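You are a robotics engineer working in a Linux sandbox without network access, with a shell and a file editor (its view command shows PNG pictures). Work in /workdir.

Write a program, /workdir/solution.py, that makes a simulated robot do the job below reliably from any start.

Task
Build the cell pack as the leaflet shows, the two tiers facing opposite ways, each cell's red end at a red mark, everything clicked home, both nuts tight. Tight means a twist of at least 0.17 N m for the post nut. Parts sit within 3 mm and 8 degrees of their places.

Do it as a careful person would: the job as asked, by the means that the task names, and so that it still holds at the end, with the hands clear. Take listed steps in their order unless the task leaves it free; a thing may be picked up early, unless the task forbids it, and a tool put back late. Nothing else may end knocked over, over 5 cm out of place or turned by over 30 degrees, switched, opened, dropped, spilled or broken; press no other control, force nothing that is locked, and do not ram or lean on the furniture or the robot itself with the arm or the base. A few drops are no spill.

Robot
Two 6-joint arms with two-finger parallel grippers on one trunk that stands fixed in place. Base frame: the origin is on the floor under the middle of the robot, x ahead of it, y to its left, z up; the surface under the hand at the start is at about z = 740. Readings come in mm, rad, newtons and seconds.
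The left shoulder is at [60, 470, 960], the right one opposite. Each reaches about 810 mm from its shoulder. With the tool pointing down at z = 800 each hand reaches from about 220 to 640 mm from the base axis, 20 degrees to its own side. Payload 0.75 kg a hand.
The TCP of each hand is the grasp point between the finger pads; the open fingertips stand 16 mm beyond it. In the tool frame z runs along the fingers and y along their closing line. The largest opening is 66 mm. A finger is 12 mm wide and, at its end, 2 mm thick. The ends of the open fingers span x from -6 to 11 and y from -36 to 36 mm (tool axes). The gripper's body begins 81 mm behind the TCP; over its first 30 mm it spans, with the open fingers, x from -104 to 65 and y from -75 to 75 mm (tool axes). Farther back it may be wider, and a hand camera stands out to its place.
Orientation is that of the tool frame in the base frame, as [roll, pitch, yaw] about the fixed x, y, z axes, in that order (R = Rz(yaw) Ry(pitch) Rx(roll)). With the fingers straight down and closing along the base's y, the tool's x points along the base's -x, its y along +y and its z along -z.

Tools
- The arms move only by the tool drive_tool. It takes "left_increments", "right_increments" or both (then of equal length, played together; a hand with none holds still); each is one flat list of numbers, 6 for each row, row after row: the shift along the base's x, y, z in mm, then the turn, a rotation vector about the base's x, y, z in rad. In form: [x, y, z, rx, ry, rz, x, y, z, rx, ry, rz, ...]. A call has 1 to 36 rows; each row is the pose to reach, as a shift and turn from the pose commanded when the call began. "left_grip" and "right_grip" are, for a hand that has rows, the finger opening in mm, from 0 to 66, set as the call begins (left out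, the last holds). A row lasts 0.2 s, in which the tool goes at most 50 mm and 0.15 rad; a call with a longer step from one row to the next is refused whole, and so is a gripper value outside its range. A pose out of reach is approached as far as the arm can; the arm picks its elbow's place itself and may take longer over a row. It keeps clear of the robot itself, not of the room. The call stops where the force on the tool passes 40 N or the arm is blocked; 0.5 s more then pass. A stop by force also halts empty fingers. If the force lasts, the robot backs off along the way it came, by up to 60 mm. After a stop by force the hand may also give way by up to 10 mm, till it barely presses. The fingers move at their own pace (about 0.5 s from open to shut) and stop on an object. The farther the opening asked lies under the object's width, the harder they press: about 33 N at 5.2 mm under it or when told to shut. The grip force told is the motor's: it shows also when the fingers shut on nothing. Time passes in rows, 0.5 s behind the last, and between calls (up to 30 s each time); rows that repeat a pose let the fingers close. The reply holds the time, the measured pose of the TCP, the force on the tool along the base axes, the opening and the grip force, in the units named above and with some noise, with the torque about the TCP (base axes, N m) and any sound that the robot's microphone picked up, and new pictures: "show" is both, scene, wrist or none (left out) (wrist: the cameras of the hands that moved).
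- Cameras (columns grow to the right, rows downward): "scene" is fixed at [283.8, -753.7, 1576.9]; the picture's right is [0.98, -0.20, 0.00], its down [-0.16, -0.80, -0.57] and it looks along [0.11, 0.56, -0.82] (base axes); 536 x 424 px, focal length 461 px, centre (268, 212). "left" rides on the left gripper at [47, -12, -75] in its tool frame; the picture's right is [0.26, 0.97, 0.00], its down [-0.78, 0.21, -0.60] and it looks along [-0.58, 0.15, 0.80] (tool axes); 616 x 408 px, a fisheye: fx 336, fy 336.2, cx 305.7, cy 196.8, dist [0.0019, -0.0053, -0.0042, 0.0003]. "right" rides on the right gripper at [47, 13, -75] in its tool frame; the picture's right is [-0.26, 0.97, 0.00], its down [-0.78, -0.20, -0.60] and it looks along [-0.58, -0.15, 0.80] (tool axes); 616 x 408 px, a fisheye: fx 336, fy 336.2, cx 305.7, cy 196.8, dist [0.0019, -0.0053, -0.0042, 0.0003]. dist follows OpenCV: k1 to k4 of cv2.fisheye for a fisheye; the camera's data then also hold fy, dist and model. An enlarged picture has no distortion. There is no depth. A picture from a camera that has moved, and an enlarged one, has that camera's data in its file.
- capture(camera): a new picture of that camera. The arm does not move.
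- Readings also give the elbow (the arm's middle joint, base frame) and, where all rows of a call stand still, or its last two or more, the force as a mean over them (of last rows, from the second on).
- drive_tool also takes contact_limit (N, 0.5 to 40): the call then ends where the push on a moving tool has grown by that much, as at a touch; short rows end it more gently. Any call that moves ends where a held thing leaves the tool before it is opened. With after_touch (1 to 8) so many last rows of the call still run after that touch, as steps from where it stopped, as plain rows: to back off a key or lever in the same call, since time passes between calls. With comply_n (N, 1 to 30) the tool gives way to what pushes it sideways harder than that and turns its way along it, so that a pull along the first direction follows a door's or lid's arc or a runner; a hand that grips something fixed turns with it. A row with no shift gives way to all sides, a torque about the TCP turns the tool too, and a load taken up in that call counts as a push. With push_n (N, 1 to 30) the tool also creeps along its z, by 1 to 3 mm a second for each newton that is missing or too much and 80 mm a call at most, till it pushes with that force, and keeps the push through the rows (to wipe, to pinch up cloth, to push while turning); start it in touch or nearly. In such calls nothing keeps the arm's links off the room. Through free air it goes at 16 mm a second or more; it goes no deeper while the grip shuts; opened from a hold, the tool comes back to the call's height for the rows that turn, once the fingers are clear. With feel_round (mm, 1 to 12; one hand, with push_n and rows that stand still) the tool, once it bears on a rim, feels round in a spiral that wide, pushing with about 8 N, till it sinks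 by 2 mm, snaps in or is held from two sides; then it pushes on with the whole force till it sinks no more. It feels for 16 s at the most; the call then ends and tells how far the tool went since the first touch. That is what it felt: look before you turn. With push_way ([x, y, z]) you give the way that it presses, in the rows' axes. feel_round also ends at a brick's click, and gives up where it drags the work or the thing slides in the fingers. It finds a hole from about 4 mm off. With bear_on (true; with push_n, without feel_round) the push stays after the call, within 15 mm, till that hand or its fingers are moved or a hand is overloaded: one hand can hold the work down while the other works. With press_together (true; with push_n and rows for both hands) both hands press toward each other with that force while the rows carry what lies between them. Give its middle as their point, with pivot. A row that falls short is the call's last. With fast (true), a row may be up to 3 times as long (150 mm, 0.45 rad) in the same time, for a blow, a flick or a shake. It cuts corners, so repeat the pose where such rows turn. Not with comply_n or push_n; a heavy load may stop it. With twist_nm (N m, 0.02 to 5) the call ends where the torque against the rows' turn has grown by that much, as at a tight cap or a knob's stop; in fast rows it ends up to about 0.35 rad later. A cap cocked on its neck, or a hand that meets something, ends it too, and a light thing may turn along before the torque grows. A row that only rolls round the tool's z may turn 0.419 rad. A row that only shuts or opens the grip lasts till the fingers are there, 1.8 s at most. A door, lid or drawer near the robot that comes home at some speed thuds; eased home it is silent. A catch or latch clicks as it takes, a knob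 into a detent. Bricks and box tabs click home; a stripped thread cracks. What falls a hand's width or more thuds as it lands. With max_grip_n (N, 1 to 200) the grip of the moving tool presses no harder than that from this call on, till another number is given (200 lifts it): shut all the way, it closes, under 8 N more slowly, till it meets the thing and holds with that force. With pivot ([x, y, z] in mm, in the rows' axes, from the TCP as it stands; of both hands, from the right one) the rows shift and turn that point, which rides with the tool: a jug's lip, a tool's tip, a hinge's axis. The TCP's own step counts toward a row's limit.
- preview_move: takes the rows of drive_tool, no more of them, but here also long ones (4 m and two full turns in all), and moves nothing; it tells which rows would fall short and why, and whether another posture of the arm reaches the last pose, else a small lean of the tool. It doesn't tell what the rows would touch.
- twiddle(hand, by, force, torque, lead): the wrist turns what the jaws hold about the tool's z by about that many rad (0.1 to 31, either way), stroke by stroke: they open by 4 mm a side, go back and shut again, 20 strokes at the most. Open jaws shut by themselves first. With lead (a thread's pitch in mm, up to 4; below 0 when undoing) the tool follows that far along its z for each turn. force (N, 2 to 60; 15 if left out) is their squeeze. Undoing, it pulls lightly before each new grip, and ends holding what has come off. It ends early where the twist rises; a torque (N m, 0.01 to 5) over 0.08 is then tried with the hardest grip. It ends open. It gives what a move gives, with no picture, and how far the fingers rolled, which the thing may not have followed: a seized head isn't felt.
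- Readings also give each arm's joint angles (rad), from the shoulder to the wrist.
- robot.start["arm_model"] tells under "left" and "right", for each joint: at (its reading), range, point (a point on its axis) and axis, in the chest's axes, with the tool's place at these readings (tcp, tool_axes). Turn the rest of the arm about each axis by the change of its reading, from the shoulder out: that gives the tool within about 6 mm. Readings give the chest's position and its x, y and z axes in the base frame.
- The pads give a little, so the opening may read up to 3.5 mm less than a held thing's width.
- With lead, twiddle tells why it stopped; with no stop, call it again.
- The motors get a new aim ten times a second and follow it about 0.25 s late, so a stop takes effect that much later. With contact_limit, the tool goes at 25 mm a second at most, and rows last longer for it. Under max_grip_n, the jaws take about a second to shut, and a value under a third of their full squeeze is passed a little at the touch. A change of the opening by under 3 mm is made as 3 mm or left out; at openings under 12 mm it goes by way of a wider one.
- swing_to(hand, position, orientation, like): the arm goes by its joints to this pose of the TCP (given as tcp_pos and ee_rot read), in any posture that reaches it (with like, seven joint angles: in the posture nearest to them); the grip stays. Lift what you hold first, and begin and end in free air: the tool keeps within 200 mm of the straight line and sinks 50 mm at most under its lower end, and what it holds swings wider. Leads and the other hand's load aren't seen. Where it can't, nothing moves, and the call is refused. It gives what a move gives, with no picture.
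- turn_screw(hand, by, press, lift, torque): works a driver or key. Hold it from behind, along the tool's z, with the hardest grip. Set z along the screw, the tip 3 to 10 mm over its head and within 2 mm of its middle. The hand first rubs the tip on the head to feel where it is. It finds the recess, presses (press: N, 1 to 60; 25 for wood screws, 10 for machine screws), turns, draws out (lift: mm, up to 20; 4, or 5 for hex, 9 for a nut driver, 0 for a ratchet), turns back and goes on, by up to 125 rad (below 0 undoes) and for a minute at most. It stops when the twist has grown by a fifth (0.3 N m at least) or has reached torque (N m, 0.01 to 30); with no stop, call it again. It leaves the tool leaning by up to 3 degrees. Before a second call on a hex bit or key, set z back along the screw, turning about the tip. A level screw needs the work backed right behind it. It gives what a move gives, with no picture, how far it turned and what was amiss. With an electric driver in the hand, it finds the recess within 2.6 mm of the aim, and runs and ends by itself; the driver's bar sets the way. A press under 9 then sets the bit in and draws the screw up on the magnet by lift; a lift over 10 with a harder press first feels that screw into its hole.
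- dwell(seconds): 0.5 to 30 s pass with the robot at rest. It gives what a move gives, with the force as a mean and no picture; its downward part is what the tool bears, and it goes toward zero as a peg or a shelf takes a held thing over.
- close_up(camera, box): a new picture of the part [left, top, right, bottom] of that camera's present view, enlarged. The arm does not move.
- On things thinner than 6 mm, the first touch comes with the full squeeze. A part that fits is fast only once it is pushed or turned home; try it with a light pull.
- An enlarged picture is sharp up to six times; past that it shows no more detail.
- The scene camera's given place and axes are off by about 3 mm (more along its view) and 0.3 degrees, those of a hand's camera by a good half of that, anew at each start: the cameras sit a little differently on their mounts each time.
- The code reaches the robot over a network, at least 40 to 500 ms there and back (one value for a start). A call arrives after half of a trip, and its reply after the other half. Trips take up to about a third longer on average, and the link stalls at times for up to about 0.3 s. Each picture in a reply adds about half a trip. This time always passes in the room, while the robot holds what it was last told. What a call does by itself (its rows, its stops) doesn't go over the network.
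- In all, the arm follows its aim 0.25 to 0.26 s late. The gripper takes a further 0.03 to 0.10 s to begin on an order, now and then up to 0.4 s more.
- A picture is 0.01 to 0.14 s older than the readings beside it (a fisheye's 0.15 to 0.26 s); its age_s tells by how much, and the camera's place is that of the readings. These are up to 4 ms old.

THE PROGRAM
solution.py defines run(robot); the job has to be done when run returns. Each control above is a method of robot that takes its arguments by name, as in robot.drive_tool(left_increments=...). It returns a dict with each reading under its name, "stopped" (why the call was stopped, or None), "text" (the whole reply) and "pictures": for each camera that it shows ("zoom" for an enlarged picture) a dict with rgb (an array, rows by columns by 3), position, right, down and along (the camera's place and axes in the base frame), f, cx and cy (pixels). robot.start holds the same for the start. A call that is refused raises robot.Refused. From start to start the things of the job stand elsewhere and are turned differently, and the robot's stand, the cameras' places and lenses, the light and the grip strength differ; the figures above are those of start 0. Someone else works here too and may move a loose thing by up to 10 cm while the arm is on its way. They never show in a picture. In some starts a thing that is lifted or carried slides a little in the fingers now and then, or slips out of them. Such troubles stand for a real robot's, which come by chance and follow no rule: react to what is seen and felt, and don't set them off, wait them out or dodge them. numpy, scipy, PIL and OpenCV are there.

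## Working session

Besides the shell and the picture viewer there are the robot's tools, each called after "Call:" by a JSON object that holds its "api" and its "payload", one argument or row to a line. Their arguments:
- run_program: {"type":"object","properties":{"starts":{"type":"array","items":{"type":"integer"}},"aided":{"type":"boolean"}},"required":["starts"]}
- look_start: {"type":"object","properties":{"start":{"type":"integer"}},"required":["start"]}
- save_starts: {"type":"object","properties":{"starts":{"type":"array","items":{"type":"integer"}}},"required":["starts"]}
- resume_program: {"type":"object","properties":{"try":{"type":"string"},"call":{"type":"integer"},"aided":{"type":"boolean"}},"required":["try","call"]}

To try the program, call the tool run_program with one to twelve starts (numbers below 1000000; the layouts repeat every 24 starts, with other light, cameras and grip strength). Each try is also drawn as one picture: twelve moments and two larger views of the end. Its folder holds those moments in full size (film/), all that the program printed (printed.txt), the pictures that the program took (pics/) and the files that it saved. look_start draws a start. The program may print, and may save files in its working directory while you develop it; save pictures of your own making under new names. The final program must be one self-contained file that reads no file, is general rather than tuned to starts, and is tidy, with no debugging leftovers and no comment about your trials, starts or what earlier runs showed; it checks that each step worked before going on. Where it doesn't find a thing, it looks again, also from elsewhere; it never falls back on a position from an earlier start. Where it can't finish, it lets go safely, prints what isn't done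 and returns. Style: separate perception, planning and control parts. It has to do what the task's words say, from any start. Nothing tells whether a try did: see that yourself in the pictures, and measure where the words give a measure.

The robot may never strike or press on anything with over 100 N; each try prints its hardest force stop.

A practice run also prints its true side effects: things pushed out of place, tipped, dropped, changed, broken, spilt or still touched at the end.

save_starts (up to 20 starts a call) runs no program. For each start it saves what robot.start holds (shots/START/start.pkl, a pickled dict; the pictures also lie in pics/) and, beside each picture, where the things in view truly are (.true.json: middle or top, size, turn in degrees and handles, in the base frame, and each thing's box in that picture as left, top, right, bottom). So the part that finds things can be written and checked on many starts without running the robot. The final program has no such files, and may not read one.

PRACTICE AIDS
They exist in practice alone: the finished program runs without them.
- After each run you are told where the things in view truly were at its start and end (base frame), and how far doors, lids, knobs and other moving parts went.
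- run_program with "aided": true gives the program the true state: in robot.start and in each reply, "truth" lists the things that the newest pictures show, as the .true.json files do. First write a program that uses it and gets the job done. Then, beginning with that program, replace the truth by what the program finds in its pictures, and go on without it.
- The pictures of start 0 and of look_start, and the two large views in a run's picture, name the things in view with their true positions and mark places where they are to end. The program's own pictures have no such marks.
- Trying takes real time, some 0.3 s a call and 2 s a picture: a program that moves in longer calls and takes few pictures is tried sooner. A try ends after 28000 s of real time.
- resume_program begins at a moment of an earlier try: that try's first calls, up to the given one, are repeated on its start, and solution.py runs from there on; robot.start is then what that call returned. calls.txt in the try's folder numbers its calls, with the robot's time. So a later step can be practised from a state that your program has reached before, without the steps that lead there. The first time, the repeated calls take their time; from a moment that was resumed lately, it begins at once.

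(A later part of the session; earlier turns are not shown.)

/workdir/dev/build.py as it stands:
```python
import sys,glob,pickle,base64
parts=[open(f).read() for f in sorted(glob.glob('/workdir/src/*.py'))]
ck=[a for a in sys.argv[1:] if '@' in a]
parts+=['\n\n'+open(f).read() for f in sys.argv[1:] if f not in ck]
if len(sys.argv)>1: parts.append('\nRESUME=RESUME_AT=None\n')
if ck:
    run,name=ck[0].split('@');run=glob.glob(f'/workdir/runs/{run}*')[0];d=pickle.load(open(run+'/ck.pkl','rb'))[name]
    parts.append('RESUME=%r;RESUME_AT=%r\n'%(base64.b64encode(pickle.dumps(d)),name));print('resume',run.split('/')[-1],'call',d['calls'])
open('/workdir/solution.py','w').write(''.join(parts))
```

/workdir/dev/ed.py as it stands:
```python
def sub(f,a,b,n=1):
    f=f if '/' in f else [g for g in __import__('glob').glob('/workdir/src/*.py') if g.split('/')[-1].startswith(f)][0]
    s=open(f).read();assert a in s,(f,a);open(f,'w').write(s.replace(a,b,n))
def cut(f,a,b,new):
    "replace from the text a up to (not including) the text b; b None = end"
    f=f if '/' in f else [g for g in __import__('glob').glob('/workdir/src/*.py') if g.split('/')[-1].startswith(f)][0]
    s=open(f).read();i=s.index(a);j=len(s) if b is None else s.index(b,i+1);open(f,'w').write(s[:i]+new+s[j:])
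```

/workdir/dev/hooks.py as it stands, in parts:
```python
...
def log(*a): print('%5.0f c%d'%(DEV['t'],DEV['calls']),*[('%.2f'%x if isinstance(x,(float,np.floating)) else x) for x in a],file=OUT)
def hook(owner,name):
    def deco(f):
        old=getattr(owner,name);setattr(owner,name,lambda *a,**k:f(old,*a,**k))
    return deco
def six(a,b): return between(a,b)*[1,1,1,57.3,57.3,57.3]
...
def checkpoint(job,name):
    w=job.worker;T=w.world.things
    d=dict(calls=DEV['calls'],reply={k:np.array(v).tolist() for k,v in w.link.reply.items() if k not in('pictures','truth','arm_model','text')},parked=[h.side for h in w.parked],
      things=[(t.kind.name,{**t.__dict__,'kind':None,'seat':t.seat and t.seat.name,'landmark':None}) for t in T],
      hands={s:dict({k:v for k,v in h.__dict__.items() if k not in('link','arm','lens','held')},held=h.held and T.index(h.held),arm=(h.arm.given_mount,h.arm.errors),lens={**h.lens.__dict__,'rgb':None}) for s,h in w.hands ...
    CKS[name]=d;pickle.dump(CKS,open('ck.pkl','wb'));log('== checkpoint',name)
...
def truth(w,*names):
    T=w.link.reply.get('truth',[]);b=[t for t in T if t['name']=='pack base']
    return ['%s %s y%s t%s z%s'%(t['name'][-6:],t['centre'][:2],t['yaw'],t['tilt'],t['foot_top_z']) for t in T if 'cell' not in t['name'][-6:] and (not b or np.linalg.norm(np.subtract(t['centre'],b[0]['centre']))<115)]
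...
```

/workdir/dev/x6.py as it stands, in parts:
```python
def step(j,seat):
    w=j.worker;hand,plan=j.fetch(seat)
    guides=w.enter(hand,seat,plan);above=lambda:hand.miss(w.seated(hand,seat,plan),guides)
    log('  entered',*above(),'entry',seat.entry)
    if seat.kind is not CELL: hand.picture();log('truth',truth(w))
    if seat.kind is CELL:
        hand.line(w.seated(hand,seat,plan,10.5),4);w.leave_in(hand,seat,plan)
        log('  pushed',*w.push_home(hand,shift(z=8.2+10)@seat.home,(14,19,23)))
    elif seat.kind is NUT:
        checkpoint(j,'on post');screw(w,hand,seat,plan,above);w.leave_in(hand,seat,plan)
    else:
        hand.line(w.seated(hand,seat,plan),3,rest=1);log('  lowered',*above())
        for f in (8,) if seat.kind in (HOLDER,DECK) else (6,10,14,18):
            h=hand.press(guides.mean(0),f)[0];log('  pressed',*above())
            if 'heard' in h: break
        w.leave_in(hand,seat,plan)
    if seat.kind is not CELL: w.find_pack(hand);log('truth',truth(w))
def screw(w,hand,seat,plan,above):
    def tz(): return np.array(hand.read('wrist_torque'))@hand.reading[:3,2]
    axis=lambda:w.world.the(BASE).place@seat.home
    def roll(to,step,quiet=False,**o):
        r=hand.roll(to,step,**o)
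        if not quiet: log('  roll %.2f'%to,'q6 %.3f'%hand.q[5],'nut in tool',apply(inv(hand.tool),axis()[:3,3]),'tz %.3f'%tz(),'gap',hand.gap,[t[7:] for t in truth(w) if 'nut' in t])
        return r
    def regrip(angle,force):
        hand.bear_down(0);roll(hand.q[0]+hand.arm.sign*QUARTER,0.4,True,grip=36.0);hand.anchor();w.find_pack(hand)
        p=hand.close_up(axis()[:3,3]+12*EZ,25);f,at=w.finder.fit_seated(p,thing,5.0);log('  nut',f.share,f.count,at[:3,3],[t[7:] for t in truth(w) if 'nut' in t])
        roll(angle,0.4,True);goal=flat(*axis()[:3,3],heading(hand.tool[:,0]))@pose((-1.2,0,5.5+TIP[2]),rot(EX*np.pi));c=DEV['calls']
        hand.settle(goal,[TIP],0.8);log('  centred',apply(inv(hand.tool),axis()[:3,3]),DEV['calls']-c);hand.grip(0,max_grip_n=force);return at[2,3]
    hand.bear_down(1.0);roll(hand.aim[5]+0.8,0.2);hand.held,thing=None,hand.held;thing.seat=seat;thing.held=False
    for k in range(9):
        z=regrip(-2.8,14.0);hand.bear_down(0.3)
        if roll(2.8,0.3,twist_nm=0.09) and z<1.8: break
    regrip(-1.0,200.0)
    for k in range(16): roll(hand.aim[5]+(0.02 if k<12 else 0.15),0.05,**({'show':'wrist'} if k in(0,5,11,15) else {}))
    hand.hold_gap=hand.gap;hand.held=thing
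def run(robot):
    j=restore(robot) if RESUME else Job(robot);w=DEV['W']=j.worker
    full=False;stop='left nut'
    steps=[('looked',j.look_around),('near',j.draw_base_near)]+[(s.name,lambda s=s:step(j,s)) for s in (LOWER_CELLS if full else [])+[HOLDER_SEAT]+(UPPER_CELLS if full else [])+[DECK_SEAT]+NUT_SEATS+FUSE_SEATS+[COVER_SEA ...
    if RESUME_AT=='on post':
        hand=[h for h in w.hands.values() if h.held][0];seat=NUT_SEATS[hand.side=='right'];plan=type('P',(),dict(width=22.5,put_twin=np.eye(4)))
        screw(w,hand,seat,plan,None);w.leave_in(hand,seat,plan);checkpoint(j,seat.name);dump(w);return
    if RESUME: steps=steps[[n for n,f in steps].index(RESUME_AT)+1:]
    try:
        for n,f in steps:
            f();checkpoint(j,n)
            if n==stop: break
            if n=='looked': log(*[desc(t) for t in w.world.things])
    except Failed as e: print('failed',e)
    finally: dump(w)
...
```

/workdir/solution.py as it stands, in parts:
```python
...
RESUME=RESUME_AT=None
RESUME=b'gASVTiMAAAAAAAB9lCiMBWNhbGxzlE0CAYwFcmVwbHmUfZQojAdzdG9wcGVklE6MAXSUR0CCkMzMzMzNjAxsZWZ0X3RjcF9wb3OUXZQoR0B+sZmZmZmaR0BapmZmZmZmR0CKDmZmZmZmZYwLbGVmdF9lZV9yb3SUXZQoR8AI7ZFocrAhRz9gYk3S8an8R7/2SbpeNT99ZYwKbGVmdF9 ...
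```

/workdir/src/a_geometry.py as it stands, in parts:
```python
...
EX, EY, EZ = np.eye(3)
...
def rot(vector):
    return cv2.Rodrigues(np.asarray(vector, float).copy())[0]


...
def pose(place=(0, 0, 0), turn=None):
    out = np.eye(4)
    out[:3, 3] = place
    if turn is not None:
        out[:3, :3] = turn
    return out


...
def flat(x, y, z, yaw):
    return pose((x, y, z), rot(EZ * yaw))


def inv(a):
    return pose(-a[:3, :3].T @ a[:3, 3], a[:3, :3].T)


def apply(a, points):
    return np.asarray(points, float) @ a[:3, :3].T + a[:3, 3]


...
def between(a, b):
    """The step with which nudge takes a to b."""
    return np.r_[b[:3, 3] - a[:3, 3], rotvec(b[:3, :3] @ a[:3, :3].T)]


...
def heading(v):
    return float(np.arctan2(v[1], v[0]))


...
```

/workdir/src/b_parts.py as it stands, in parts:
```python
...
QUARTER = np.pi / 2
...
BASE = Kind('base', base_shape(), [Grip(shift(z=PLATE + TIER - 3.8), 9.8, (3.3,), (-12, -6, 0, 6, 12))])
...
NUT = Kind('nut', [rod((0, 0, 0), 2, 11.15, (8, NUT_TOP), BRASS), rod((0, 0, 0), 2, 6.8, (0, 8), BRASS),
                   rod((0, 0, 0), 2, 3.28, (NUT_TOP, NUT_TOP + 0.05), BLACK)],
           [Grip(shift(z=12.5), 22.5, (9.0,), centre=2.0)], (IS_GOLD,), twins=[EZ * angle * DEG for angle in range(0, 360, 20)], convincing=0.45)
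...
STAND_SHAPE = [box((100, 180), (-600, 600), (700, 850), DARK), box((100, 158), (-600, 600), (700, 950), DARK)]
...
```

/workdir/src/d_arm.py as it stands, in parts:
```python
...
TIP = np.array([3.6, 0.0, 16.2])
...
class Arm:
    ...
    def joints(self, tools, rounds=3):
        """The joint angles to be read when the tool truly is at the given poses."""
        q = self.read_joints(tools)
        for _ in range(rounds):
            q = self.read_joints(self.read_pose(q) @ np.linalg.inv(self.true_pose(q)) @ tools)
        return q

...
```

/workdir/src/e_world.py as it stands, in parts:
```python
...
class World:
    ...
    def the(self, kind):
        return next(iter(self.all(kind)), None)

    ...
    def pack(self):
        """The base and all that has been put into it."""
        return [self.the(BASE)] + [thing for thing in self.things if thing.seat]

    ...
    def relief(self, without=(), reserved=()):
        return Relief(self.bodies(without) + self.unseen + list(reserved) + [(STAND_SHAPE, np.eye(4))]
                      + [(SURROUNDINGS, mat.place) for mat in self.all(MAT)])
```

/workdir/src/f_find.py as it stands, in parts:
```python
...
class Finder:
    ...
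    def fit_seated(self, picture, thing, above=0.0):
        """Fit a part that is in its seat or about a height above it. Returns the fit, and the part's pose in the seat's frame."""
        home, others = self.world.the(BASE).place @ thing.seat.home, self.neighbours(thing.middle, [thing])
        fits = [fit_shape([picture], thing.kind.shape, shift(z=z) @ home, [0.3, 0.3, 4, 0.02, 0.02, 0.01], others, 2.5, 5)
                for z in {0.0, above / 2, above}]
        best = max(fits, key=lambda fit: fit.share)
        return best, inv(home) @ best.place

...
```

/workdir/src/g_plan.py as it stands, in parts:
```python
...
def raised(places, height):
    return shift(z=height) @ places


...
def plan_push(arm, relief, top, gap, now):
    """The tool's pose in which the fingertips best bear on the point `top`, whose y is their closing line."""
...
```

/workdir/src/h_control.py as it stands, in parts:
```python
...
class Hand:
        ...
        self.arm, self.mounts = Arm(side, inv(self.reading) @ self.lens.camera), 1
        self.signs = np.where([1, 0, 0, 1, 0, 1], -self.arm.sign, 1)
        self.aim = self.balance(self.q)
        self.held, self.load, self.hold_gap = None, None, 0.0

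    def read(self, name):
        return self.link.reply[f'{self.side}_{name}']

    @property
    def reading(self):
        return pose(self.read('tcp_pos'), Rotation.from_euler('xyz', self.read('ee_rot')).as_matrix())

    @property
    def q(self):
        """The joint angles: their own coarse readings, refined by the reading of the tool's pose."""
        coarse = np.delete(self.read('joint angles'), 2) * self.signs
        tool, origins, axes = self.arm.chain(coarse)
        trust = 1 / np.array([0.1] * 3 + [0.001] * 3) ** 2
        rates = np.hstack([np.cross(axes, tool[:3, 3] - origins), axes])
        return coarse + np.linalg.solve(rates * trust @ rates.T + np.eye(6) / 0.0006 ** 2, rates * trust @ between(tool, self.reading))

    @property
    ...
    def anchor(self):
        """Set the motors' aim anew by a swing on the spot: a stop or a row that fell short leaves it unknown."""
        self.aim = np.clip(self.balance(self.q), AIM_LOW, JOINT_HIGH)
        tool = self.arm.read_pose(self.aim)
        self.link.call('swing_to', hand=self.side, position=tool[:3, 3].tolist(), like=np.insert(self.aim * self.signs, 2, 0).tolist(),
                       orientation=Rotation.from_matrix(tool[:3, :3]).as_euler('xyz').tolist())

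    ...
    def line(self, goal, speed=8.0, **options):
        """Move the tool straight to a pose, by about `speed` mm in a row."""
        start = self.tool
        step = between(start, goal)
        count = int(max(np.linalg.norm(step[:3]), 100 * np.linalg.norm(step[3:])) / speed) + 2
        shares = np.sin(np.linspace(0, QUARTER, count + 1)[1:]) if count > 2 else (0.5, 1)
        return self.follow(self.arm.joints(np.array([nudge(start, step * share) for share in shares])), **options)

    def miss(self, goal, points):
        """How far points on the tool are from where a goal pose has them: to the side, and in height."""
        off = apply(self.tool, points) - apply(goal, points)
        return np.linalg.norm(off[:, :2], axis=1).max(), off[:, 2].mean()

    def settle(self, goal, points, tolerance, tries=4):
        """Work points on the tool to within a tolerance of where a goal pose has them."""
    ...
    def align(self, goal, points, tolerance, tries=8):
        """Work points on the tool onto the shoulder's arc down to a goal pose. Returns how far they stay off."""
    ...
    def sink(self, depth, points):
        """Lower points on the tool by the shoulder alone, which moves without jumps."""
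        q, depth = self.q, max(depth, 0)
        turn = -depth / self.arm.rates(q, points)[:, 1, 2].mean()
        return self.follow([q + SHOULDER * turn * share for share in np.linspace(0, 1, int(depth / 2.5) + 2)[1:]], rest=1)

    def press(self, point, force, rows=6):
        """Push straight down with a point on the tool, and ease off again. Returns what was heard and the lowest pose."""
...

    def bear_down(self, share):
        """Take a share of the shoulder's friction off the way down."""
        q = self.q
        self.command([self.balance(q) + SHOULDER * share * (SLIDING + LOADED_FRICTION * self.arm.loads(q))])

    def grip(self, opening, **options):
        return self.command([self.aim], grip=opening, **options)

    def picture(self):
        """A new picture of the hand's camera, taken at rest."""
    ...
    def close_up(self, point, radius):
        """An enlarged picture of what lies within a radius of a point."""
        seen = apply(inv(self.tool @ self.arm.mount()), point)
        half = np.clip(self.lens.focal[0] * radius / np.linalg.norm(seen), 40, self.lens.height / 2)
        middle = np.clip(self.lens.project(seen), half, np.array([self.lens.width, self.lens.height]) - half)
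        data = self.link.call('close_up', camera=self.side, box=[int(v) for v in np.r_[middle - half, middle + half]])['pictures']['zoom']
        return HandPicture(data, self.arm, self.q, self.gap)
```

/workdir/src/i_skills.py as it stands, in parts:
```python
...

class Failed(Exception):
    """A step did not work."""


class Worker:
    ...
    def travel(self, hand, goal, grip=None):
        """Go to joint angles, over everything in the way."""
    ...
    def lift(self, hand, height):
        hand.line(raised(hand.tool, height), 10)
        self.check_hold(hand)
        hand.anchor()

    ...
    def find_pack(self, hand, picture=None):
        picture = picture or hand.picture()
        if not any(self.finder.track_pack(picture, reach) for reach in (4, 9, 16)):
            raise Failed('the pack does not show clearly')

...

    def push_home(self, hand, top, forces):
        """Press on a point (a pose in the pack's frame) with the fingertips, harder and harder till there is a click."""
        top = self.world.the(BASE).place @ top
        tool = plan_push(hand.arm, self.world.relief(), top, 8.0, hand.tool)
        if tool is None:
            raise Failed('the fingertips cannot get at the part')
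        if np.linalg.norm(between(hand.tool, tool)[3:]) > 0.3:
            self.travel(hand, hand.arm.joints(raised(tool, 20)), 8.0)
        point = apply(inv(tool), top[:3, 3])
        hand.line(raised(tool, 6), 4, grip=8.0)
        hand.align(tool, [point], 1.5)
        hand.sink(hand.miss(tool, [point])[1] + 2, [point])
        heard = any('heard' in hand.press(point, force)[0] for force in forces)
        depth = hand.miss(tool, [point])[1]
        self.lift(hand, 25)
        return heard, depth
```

```bash
cd /workdir
cat > /tmp/e.py <<'EOF'
import sys;sys.path.insert(0,'dev')
from ed import *
sub('h',"    def bear_down(self","""    @property
    def twist(self):
        \"\"\"The torque against a forward roll.\"\"\"
        return -self.reading[:3, 2] @ self.read('wrist_torque')

    def bear_down(self""")
cut('i',"    def push_home","\n\n# ===" if False else None,'''    def push_home(self, hand, top, forces):
        """Press on a point (a pose in the pack's frame) with the fingertips, harder and harder till there is a click."""
        top = self.world.the(BASE).place @ top
        tool = plan_push(hand.arm, self.world.relief(), top, 8.0, hand.tool)
        if tool is None:
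            raise Failed('the fingertips cannot get at the part')
        if np.linalg.norm(between(hand.tool, tool)[3:]) > 0.3:
            self.travel(hand, hand.arm.joints(raised(tool, 20)), 8.0)
        point = apply(inv(tool), top[:3, 3])
        hand.line(raised(tool, 6), 4, grip=8.0)
        hand.align(tool, [point], 1.5)
        hand.sink(hand.miss(tool, [point])[1] + 2, [point])
        heard = any('heard' in hand.press(point, force)[0] for force in forces)
        depth = hand.miss(tool, [point])[1]
        self.lift(hand, 25)
        return heard, depth

    def regrip_nut(self, hand, nut, angle, squeeze):
        """Open, measure the pack and the nut on its post, wind the wrist back and shut again. Returns the nut's height over its seat."""
        hand.bear_down(0)
        hand.roll(hand.q[0] + hand.arm.sign * QUARTER, 0.4, grip=36.0)
        hand.anchor()
        self.find_pack(hand)
        fit, place = self.finder.fit_seated(hand.close_up(nut.middle, 25), nut, nut.seat.entry)
        if fit.share < NUT.convincing:
            raise Failed('the nut is not on its post')
        hand.roll(angle, 0.4)
        hand.settle(flat(*nut.place[:3, 3], heading(hand.tool[:, 0])) @ pose((-1.2, 0, 5.5 + TIP[2]), rot(EX * np.pi)), [TIP], 0.8)
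        hand.grip(0, max_grip_n=squeeze)
        return place[2, 3]

    def run_down(self, hand, nut):
        """Spin a nut down its post with a light grip till it is felt and seen to sit. Returns the wrist's idle torque."""
        idle = []
        for _ in range(14):
            height = self.regrip_nut(hand, nut, -ROLL_END, 14.0)
            hand.bear_down(0.3 if height < nut.seat.entry - 2.5 else 1.0)
            if not hand.roll(ROLL_END, 0.3, twist_nm=0.09):
                idle.append(hand.twist)
            elif height < 1.8:
                return max(np.median(idle), 0.04) if idle else 0.06
        raise Failed('the nut does not run down its post')

    def tighten(self, hand, nut, idle):
        """Turn a nut on in small steps with the hardest grip, till the twist is well over what is asked. Returns that twist."""
        best = 0.0
        for _ in range(3):
            self.regrip_nut(hand, nut, -1.0, 200.0)
            twists = [0.0]
            while len(twists) < 20 and best < TWIST_AIM:
                hand.roll(hand.aim[5] + (0.04 if twists[-1] > 0.1 else 0.08), 0.05)
                twists.append(hand.twist - idle)
                best = max(best, min(twists[-2:]))
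            hand.roll(hand.q[5], 0.05)
            if best > TIGHT + 0.03:
                return best
        raise Failed('the nut does not get tight')
''')
sub('i',"class Failed(Exception):","""ROLL_END, TIGHT, TWIST_AIM = 2.8, 0.17, 0.26


class Failed(Exception):""")
cut('dev/x6.py',"        checkpoint(j,'on post')","    else:","""        hand.bear_down(1.0);hand.roll(hand.aim[5]+0.8,0.2);nut=hand.held;hand.held,nut.held,nut.seat=None,False,seat
        log('  twist',w.tighten(hand,nut,w.run_down(hand,nut)));hand.grip(36.0);w.lift(hand,25)
""")
cut('dev/x6.py',"def screw","def run(robot)","")
cut('dev/x6.py',"    if RESUME_AT=='on post'","    if RESUME: steps","")
sub('dev/x6.py',"stop='left nut'","stop=None")
sub('dev/x6.py',"hand.picture();log('truth',truth(w))","hand.picture();hand.close_up(hand.held.middle,hand.held.kind.shape[0].radius+18)")
sub('dev/x6.py',"w.find_pack(hand);log('truth',truth(w))","w.find_pack(hand);t=w.world.pack()[-1];t=[t for t in w.world.things if t.seat is seat][0];w.finder.fit_seated(hand.close_up(t.middle,t.kind.shape[0].radius+18),t,seat.entry)")
EOF
python3 /tmp/e.py; cat >> dev/hooks.py <<'EOF'
@hook(Finder,'fit_seated')
def _(old,self,p,t,*a): f,at=old(self,p,t,*a);log('  seated',t.kind.name,f.share,f.count,six(np.eye(4),at));return f,at
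EOF
python3 dev/build.py dev/hooks.py dev/x6.py 034@'left nut'
```

```text
resume 034_start9 call 358
```

```bash
cd /workdir; ls; wc -l src/*.py dev/*.py
```

```text
dev
pics
runs
shots
solution.py
src
start0
v
   152 src/a_geometry.py
   181 src/b_parts.py
   290 src/c_vision.py
   186 src/d_arm.py
   100 src/e_world.py
   300 src/f_find.py
   227 src/g_plan.py
   215 src/h_control.py
   332 src/i_skills.py
    94 src/j_job.py
    88 dev/base0.py
     9 dev/build.py
    43 dev/c1.py
    14 dev/c2.py
    64 dev/c3.py
    37 dev/dims.py
    22 dev/e1.py
     7 dev/ed.py
    21 dev/f1.py
    16 dev/f2.py
    17 dev/f3.py
    56 dev/fitmodel.py
   107 dev/hooks.py
    24 dev/j1.py
    23 dev/kin.py
    50 dev/lib.py
    58 dev/m0.py
    55 dev/m1.py
    18 dev/m2.py
    21 dev/m3.py
    33 dev/m4.py
    19 dev/m5.py
    11 dev/m6.py
    34 dev/mock.py
    13 dev/plot.py
     8 dev/show.py
     9 dev/t0.py
    18 dev/t1.py
    11 dev/t2.py
     6 dev/t3.py
    15 dev/t4.py
    24 dev/t5.py
     8 dev/t6.py
    32 dev/t7.py
    18 dev/t8.py
     7 dev/tr.py
     8 dev/u1.py
    16 dev/u2.py
    17 dev/u3.py
     7 dev/u4.py
    11 dev/u5.py
    11 dev/u6.py
    15 dev/u7.py
    11 dev/v.py
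    88 dev/x1.py
    13 dev/x2.py
    19 dev/x3.py
    14 dev/x4.py
     8 dev/x5.py
    32 dev/x6.py
    13 dev/x7.py
    17 dev/x8.py
    10 dev/x9.py
    21 dev/xlib.py
  3424 total
```

```bash
cd /workdir; cat dev/x6.py; cat dev/hooks.py; cat dev/build.py; cat dev/ed.py
```

```text
def step(j,seat):
    w=j.worker;hand,plan=j.fetch(seat)
    guides=w.enter(hand,seat,plan);above=lambda:hand.miss(w.seated(hand,seat,plan),guides)
    log('  entered',*above(),'entry',seat.entry)
    if seat.kind is not CELL: hand.picture();hand.close_up(hand.held.middle,hand.held.kind.shape[0].radius+18)
    if seat.kind is CELL:
        hand.line(w.seated(hand,seat,plan,10.5),4);w.leave_in(hand,seat,plan)
        log('  pushed',*w.push_home(hand,shift(z=8.2+10)@seat.home,(14,19,23)))
    elif seat.kind is NUT:
        hand.bear_down(1.0);hand.roll(hand.aim[5]+0.8,0.2);nut=hand.held;hand.held,nut.held,nut.seat=None,False,seat
        log('  twist',w.tighten(hand,nut,w.run_down(hand,nut)));hand.grip(36.0);w.lift(hand,25)
    else:
        hand.line(w.seated(hand,seat,plan),3,rest=1);log('  lowered',*above())
        for f in (8,) if seat.kind in (HOLDER,DECK) else (6,10,14,18):
            h=hand.press(guides.mean(0),f)[0];log('  pressed',*above())
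            if 'heard' in h: break
        w.leave_in(hand,seat,plan)
    if seat.kind is not CELL: w.find_pack(hand);t=w.world.pack()[-1];t=[t for t in w.world.things if t.seat is seat][0];w.finder.fit_seated(hand.close_up(t.middle,t.kind.shape[0].radius+18),t,seat.entry)
def run(robot):
    j=restore(robot) if RESUME else Job(robot);w=DEV['W']=j.worker
    full=False;stop=None
    steps=[('looked',j.look_around),('near',j.draw_base_near)]+[(s.name,lambda s=s:step(j,s)) for s in (LOWER_CELLS if full else [])+[HOLDER_SEAT]+(UPPER_CELLS if full else [])+[DECK_SEAT]+NUT_SEATS+FUSE_SEATS+[COVER_SEAT,PLUG_SEAT]]
    if RESUME: steps=steps[[n for n,f in steps].index(RESUME_AT)+1:]
    try:
        for n,f in steps:
            f();checkpoint(j,n)
            if n==stop: break
            if n=='looked': log(*[desc(t) for t in w.world.things])
    except Failed as e: print('failed',e)
    finally: dump(w)
import pickle
FULL=352.9
import pickle,time,traceback,sys
np.set_printoptions(precision=2,suppress=True,linewidth=200)
OUT=open('log.txt','w',buffering=1);PICS=[];DEV={'calls':0,'t':0}
def log(*a): print('%5.0f c%d'%(DEV['t'],DEV['calls']),*[('%.2f'%x if isinstance(x,(float,np.floating)) else x) for x in a],file=OUT)
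def hook(owner,name):
    def deco(f):
        old=getattr(owner,name);setattr(owner,name,lambda *a,**k:f(old,*a,**k))
    return deco
def six(a,b): return between(a,b)*[1,1,1,57.3,57.3,57.3]
@hook(Link,'call')
def _(old,self,tool,**k):
    self.reply['stopped']=None;r=old(self,tool,**k);DEV['calls']+=1;DEV['t']=r['t']
    if r['stopped']: log('STOPPED',tool,r['stopped'][:110])
    return r
@hook(Hand,'picture')
def _(old,self):
    c=DEV['calls'];p=keep(old,self)
    if DEV['calls']>c+1: log('  unsteady',DEV['calls']-c)
    return p
@hook(Hand,'close_up')
def _(old,*a): return keep(old,*a)
def keep(old,self,*a,**k):
    p=old(self,*a,**k);p.number=DEV['calls']
    d={k:v for k,v in p.__dict__.items() if k not in('screens','_channels','arm','rgb')};d.update(png=cv2.imencode('.png',p.rgb)[1],side=self.side,errors=self.arm.errors.copy(),given=self.arm.given_mount.copy())
    if 'W' in DEV: d['world']=[(t.kind.name,t.place.copy(),t.seat and t.seat.name) for t in DEV['W'].world.things]
    PICS.append(d);return p
@hook(Finder,'sight')
def _(old,self,picture,thing,*a,**k):
    b=thing.place;r=old(self,picture,thing,*a,**k);f=DEV.get('fit')
    log('sight',picture.arm.side[0],thing.kind.name,'FAIL' if r is None else '%.2f %d innov %s'%(f.share,f.count,six(b,f.place)));return r
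@hook(Finder,'fit_level')
def _(old,*a,**k): DEV['fit']=old(*a,**k);return DEV['fit']
def dump(w):
    pickle.dump(dict(trace=TRACE,pics=PICS,arms={s:(h.arm.errors,h.arm.given_mount) for s,h in w.hands.items()},world=[(t.kind.name,t.place,t.seat and t.seat.name) for t in w.world.things]),open('dev.pkl','wb'))

import base64,zlib
KINDS={k.name:k for k in (MAT,BASE,HOLDER,DECK,CELL,NUT,YELLOW_FUSE,GREEN_FUSE,PLUG,COVER)}
SEATS={s.name:s for s in LOWER_CELLS+UPPER_CELLS+NUT_SEATS+FUSE_SEATS+[HOLDER_SEAT,DECK_SEAT,COVER_SEAT,PLUG_SEAT]}
def desc(t): return '%s(%.0f %.0f %.0f y%.0f e%.0f)'%(t.kind.name[:4],*t.middle,heading(t.place[:,0 if t.kind in(CELL,NUT,BASE,HOLDER,DECK,MAT) else 1])/DEG,t.evidence)
CKS={}
def checkpoint(job,name):
    w=job.worker;T=w.world.things
    d=dict(calls=DEV['calls'],reply={k:np.array(v).tolist() for k,v in w.link.reply.items() if k not in('pictures','truth','arm_model','text')},parked=[h.side for h in w.parked],
      things=[(t.kind.name,{**t.__dict__,'kind':None,'seat':t.seat and t.seat.name,'landmark':None}) for t in T],
      hands={s:dict({k:v for k,v in h.__dict__.items() if k not in('link','arm','lens','held')},held=h.held and T.index(h.held),arm=(h.arm.given_mount,h.arm.errors),lens={**h.lens.__dict__,'rgb':None}) for s,h in w.hands.items()})
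    CKS[name]=d;pickle.dump(CKS,open('ck.pkl','wb'));log('== checkpoint',name)
def restore(robot):
    d=pickle.loads(base64.b64decode(RESUME));w=Worker.__new__(Worker);w.link=Link(robot);w.link.reply={**d['reply'],**w.link.reply};w.world=World();w.world.unseen=[];w.hands={}
    for n,t in d['things']: x=w.world.add(KINDS[n],None);x.__dict__.update(t,kind=KINDS[n],seat=t['seat'] and SEATS[t['seat']])
    for s,v in d['hands'].items():
        h=w.hands[s]=Hand.__new__(Hand);h.__dict__.update(v,link=w.link,arm=Arm(s,v['arm'][0]),lens=Picture.__new__(Picture),held=v['held'] and w.world.things[v['held']]);h.arm.errors=v['arm'][1];h.lens.__dict__.update(v['lens'])
    w.finder=Finder(w.world,[h.arm for h in w.hands.values()]);w.parked={w.hands[s] for s in d['parked']};DEV['calls']=d['calls']
    j=Job.__new__(Job);j.worker,j.world,j.arms=w,w.world,[h.arm for h in w.hands.values()];return j
def tilt(t): return np.arccos(np.clip(-t[2,2],-1,1))/DEG
@hook(Link,'call')
def _(old,self,tool,**k):
    r=old(self,tool,**k);x=[l for l in r.get('text','').split('\n') if l and not l.startswith(('t:','left','right','chest','stops so','stopped in'))]
    if x and tool!='close_up' and 'show' not in k: log('  text',x)
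    return r
@hook(Worker,'approach')
def _(old,self,thing,plan):
    b=thing.place;log('approach',plan.arm.side[0],desc(thing),'cost',plan.cost,'tilts %.0f %.0f'%(tilt(b@plan.pick_twin@plan.grasp),tilt(plan.goal@plan.put_twin@plan.grasp)),'w',plan.width,plan.opening,'to',plan.seat.name if plan.seat else plan.goal[:3,3])
    r=old(self,thing,plan);log('  seen',six(b,thing.place),'ok' if r is not None else 'REPLAN');return r
@hook(Worker,'grasp')
def _(old,self,hand,thing,plan,tool):
    try: old(self,hand,thing,plan,tool)
    finally: log('  grasp miss',six(tool,hand.tool),'gap',hand.gap,hand.read('grip_force'))
@hook(Finder,'fit_held')
def _(old,self,p,thing,*a):
    f=old(self,p,thing,*a);R=np.kron(np.eye(2),p.tool[:3,:3].T);log('  held',f.share,f.count,R@six(thing.place,f.place));return f
@hook(Finder,'track_pack')
def _(old,self,p,*a):
    b=self.world.the(BASE).place;r=old(self,p,*a);n=self.world.the(BASE).place;log('  pack',r,six(b,n),n[:3,3]);return r
@hook(Hand,'align')
def _(old,self,goal,pts,*a):
    c=DEV['calls'];b=self.miss(self.on_arc(goal,pts),pts)[0];r=old(self,goal,pts,*a);log('  align %.2f -> %.2f in %d, above %.1f'%(b,r,DEV['calls']-c,self.miss(goal,pts)[1]));return r
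@hook(Hand,'sink')
def _(old,self,depth,pts):
    b=self.tool;r=old(self,depth,pts);log('  sink',depth,apply(self.tool,pts).mean(0)-apply(b,pts).mean(0),'F',self.read('force'));return r
@hook(Hand,'press')
def _(old,self,pt,force,*a):
    b=self.tool;r=old(self,pt,force,*a);log('  press',force,apply(r[1],pt)-apply(b,pt),'after',apply(self.tool,pt)-apply(b,pt));return r
@hook(Worker,'release')
def _(old,self,hand,*a):
    t=hand.held;old(self,hand,*a);log('  released',desc(t),'in pack',six(np.eye(4),inv(self.world.the(BASE).place)@t.place),'gap',hand.gap)
def truth(w,*names):
    T=w.link.reply.get('truth',[]);b=[t for t in T if t['name']=='pack base']
    return ['%s %s y%s t%s z%s'%(t['name'][-6:],t['centre'][:2],t['yaw'],t['tilt'],t['foot_top_z']) for t in T if 'cell' not in t['name'][-6:] and (not b or np.linalg.norm(np.subtract(t['centre'],b[0]['centre']))<115)]
@hook(Finder,'open_side')
def _(old,*a): r=old(*a);log('  open side',r);return r
@hook(Finder,'measure')
def _(old,self,p,t): f=old(self,p,t);log('  measure',t.kind.name,f.share,f.count,six(t.place,f.place));return f
def weigh(hand):
    q0=hand.q;band=STICKING+LOADED_FRICTION*hand.arm.loads(q0);b=q0+DROOP*hand.arm.loads(q0);out=[]
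    for s in (1,-1,1,-1):
        amp=(band+0.03)*s*np.array([1,-1,1,1,1,1])
        hand.command(list(np.linspace(hand.aim,b+amp,8)[1:])+[b+amp]*2);q=hand.q
        out.append(hand.aim-q-DROOP*hand.arm.loads(q))
    out=np.array(out);pt=apply(hand.load,hand.held.kind.shape[0].middle) if hand.held else TIP
    log('  weigh',hand.held and hand.held.kind.name,'mid',out.mean(0)*1000,'half',(out[::2].mean(0)-out[1::2].mean(0))*500,'per N',hand.arm.rates(q0,[pt])[0,:,2]/STIFFNESS)
    hand.follow([q0])
TRACE=[]
@hook(Hand,'command')
def _(old,self,*a,**k):
    r=old(self,*a,**k);TRACE.append((DEV['calls'],self.side,self.aim.copy(),self.q,np.r_[self.read('force'),self.read('wrist_torque')],self.held and self.held.kind.name,np.array(a[0])));return r
@hook(Finder,'fit_seated')
def _(old,self,p,t,*a): f,at=old(self,p,t,*a);log('  seated',t.kind.name,f.share,f.count,six(np.eye(4),at));return f,at
import sys,glob,pickle,base64
parts=[open(f).read() for f in sorted(glob.glob('/workdir/src/*.py'))]
ck=[a for a in sys.argv[1:] if '@' in a]
parts+=['\n\n'+open(f).read() for f in sys.argv[1:] if f not in ck]
if len(sys.argv)>1: parts.append('\nRESUME=RESUME_AT=None\n')
if ck:
    run,name=ck[0].split('@');run=glob.glob(f'/workdir/runs/{run}*')[0];d=pickle.load(open(run+'/ck.pkl','rb'))[name]
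    parts.append('RESUME=%r;RESUME_AT=%r\n'%(base64.b64encode(pickle.dumps(d)),name));print('resume',run.split('/')[-1],'call',d['calls'])
open('/workdir/solution.py','w').write(''.join(parts))
def sub(f,a,b,n=1):
    f=f if '/' in f else [g for g in __import__('glob').glob('/workdir/src/*.py') if g.split('/')[-1].startswith(f)][0]
    s=open(f).read();assert a in s,(f,a);open(f,'w').write(s.replace(a,b,n))
def cut(f,a,b,new):
    "replace from the text a up to (not including) the text b; b None = end"
    f=f if '/' in f else [g for g in __import__('glob').glob('/workdir/src/*.py') if g.split('/')[-1].startswith(f)][0]
    s=open(f).read();i=s.index(a);j=len(s) if b is None else s.index(b,i+1);open(f,'w').write(s[:i]+new+s[j:])
```

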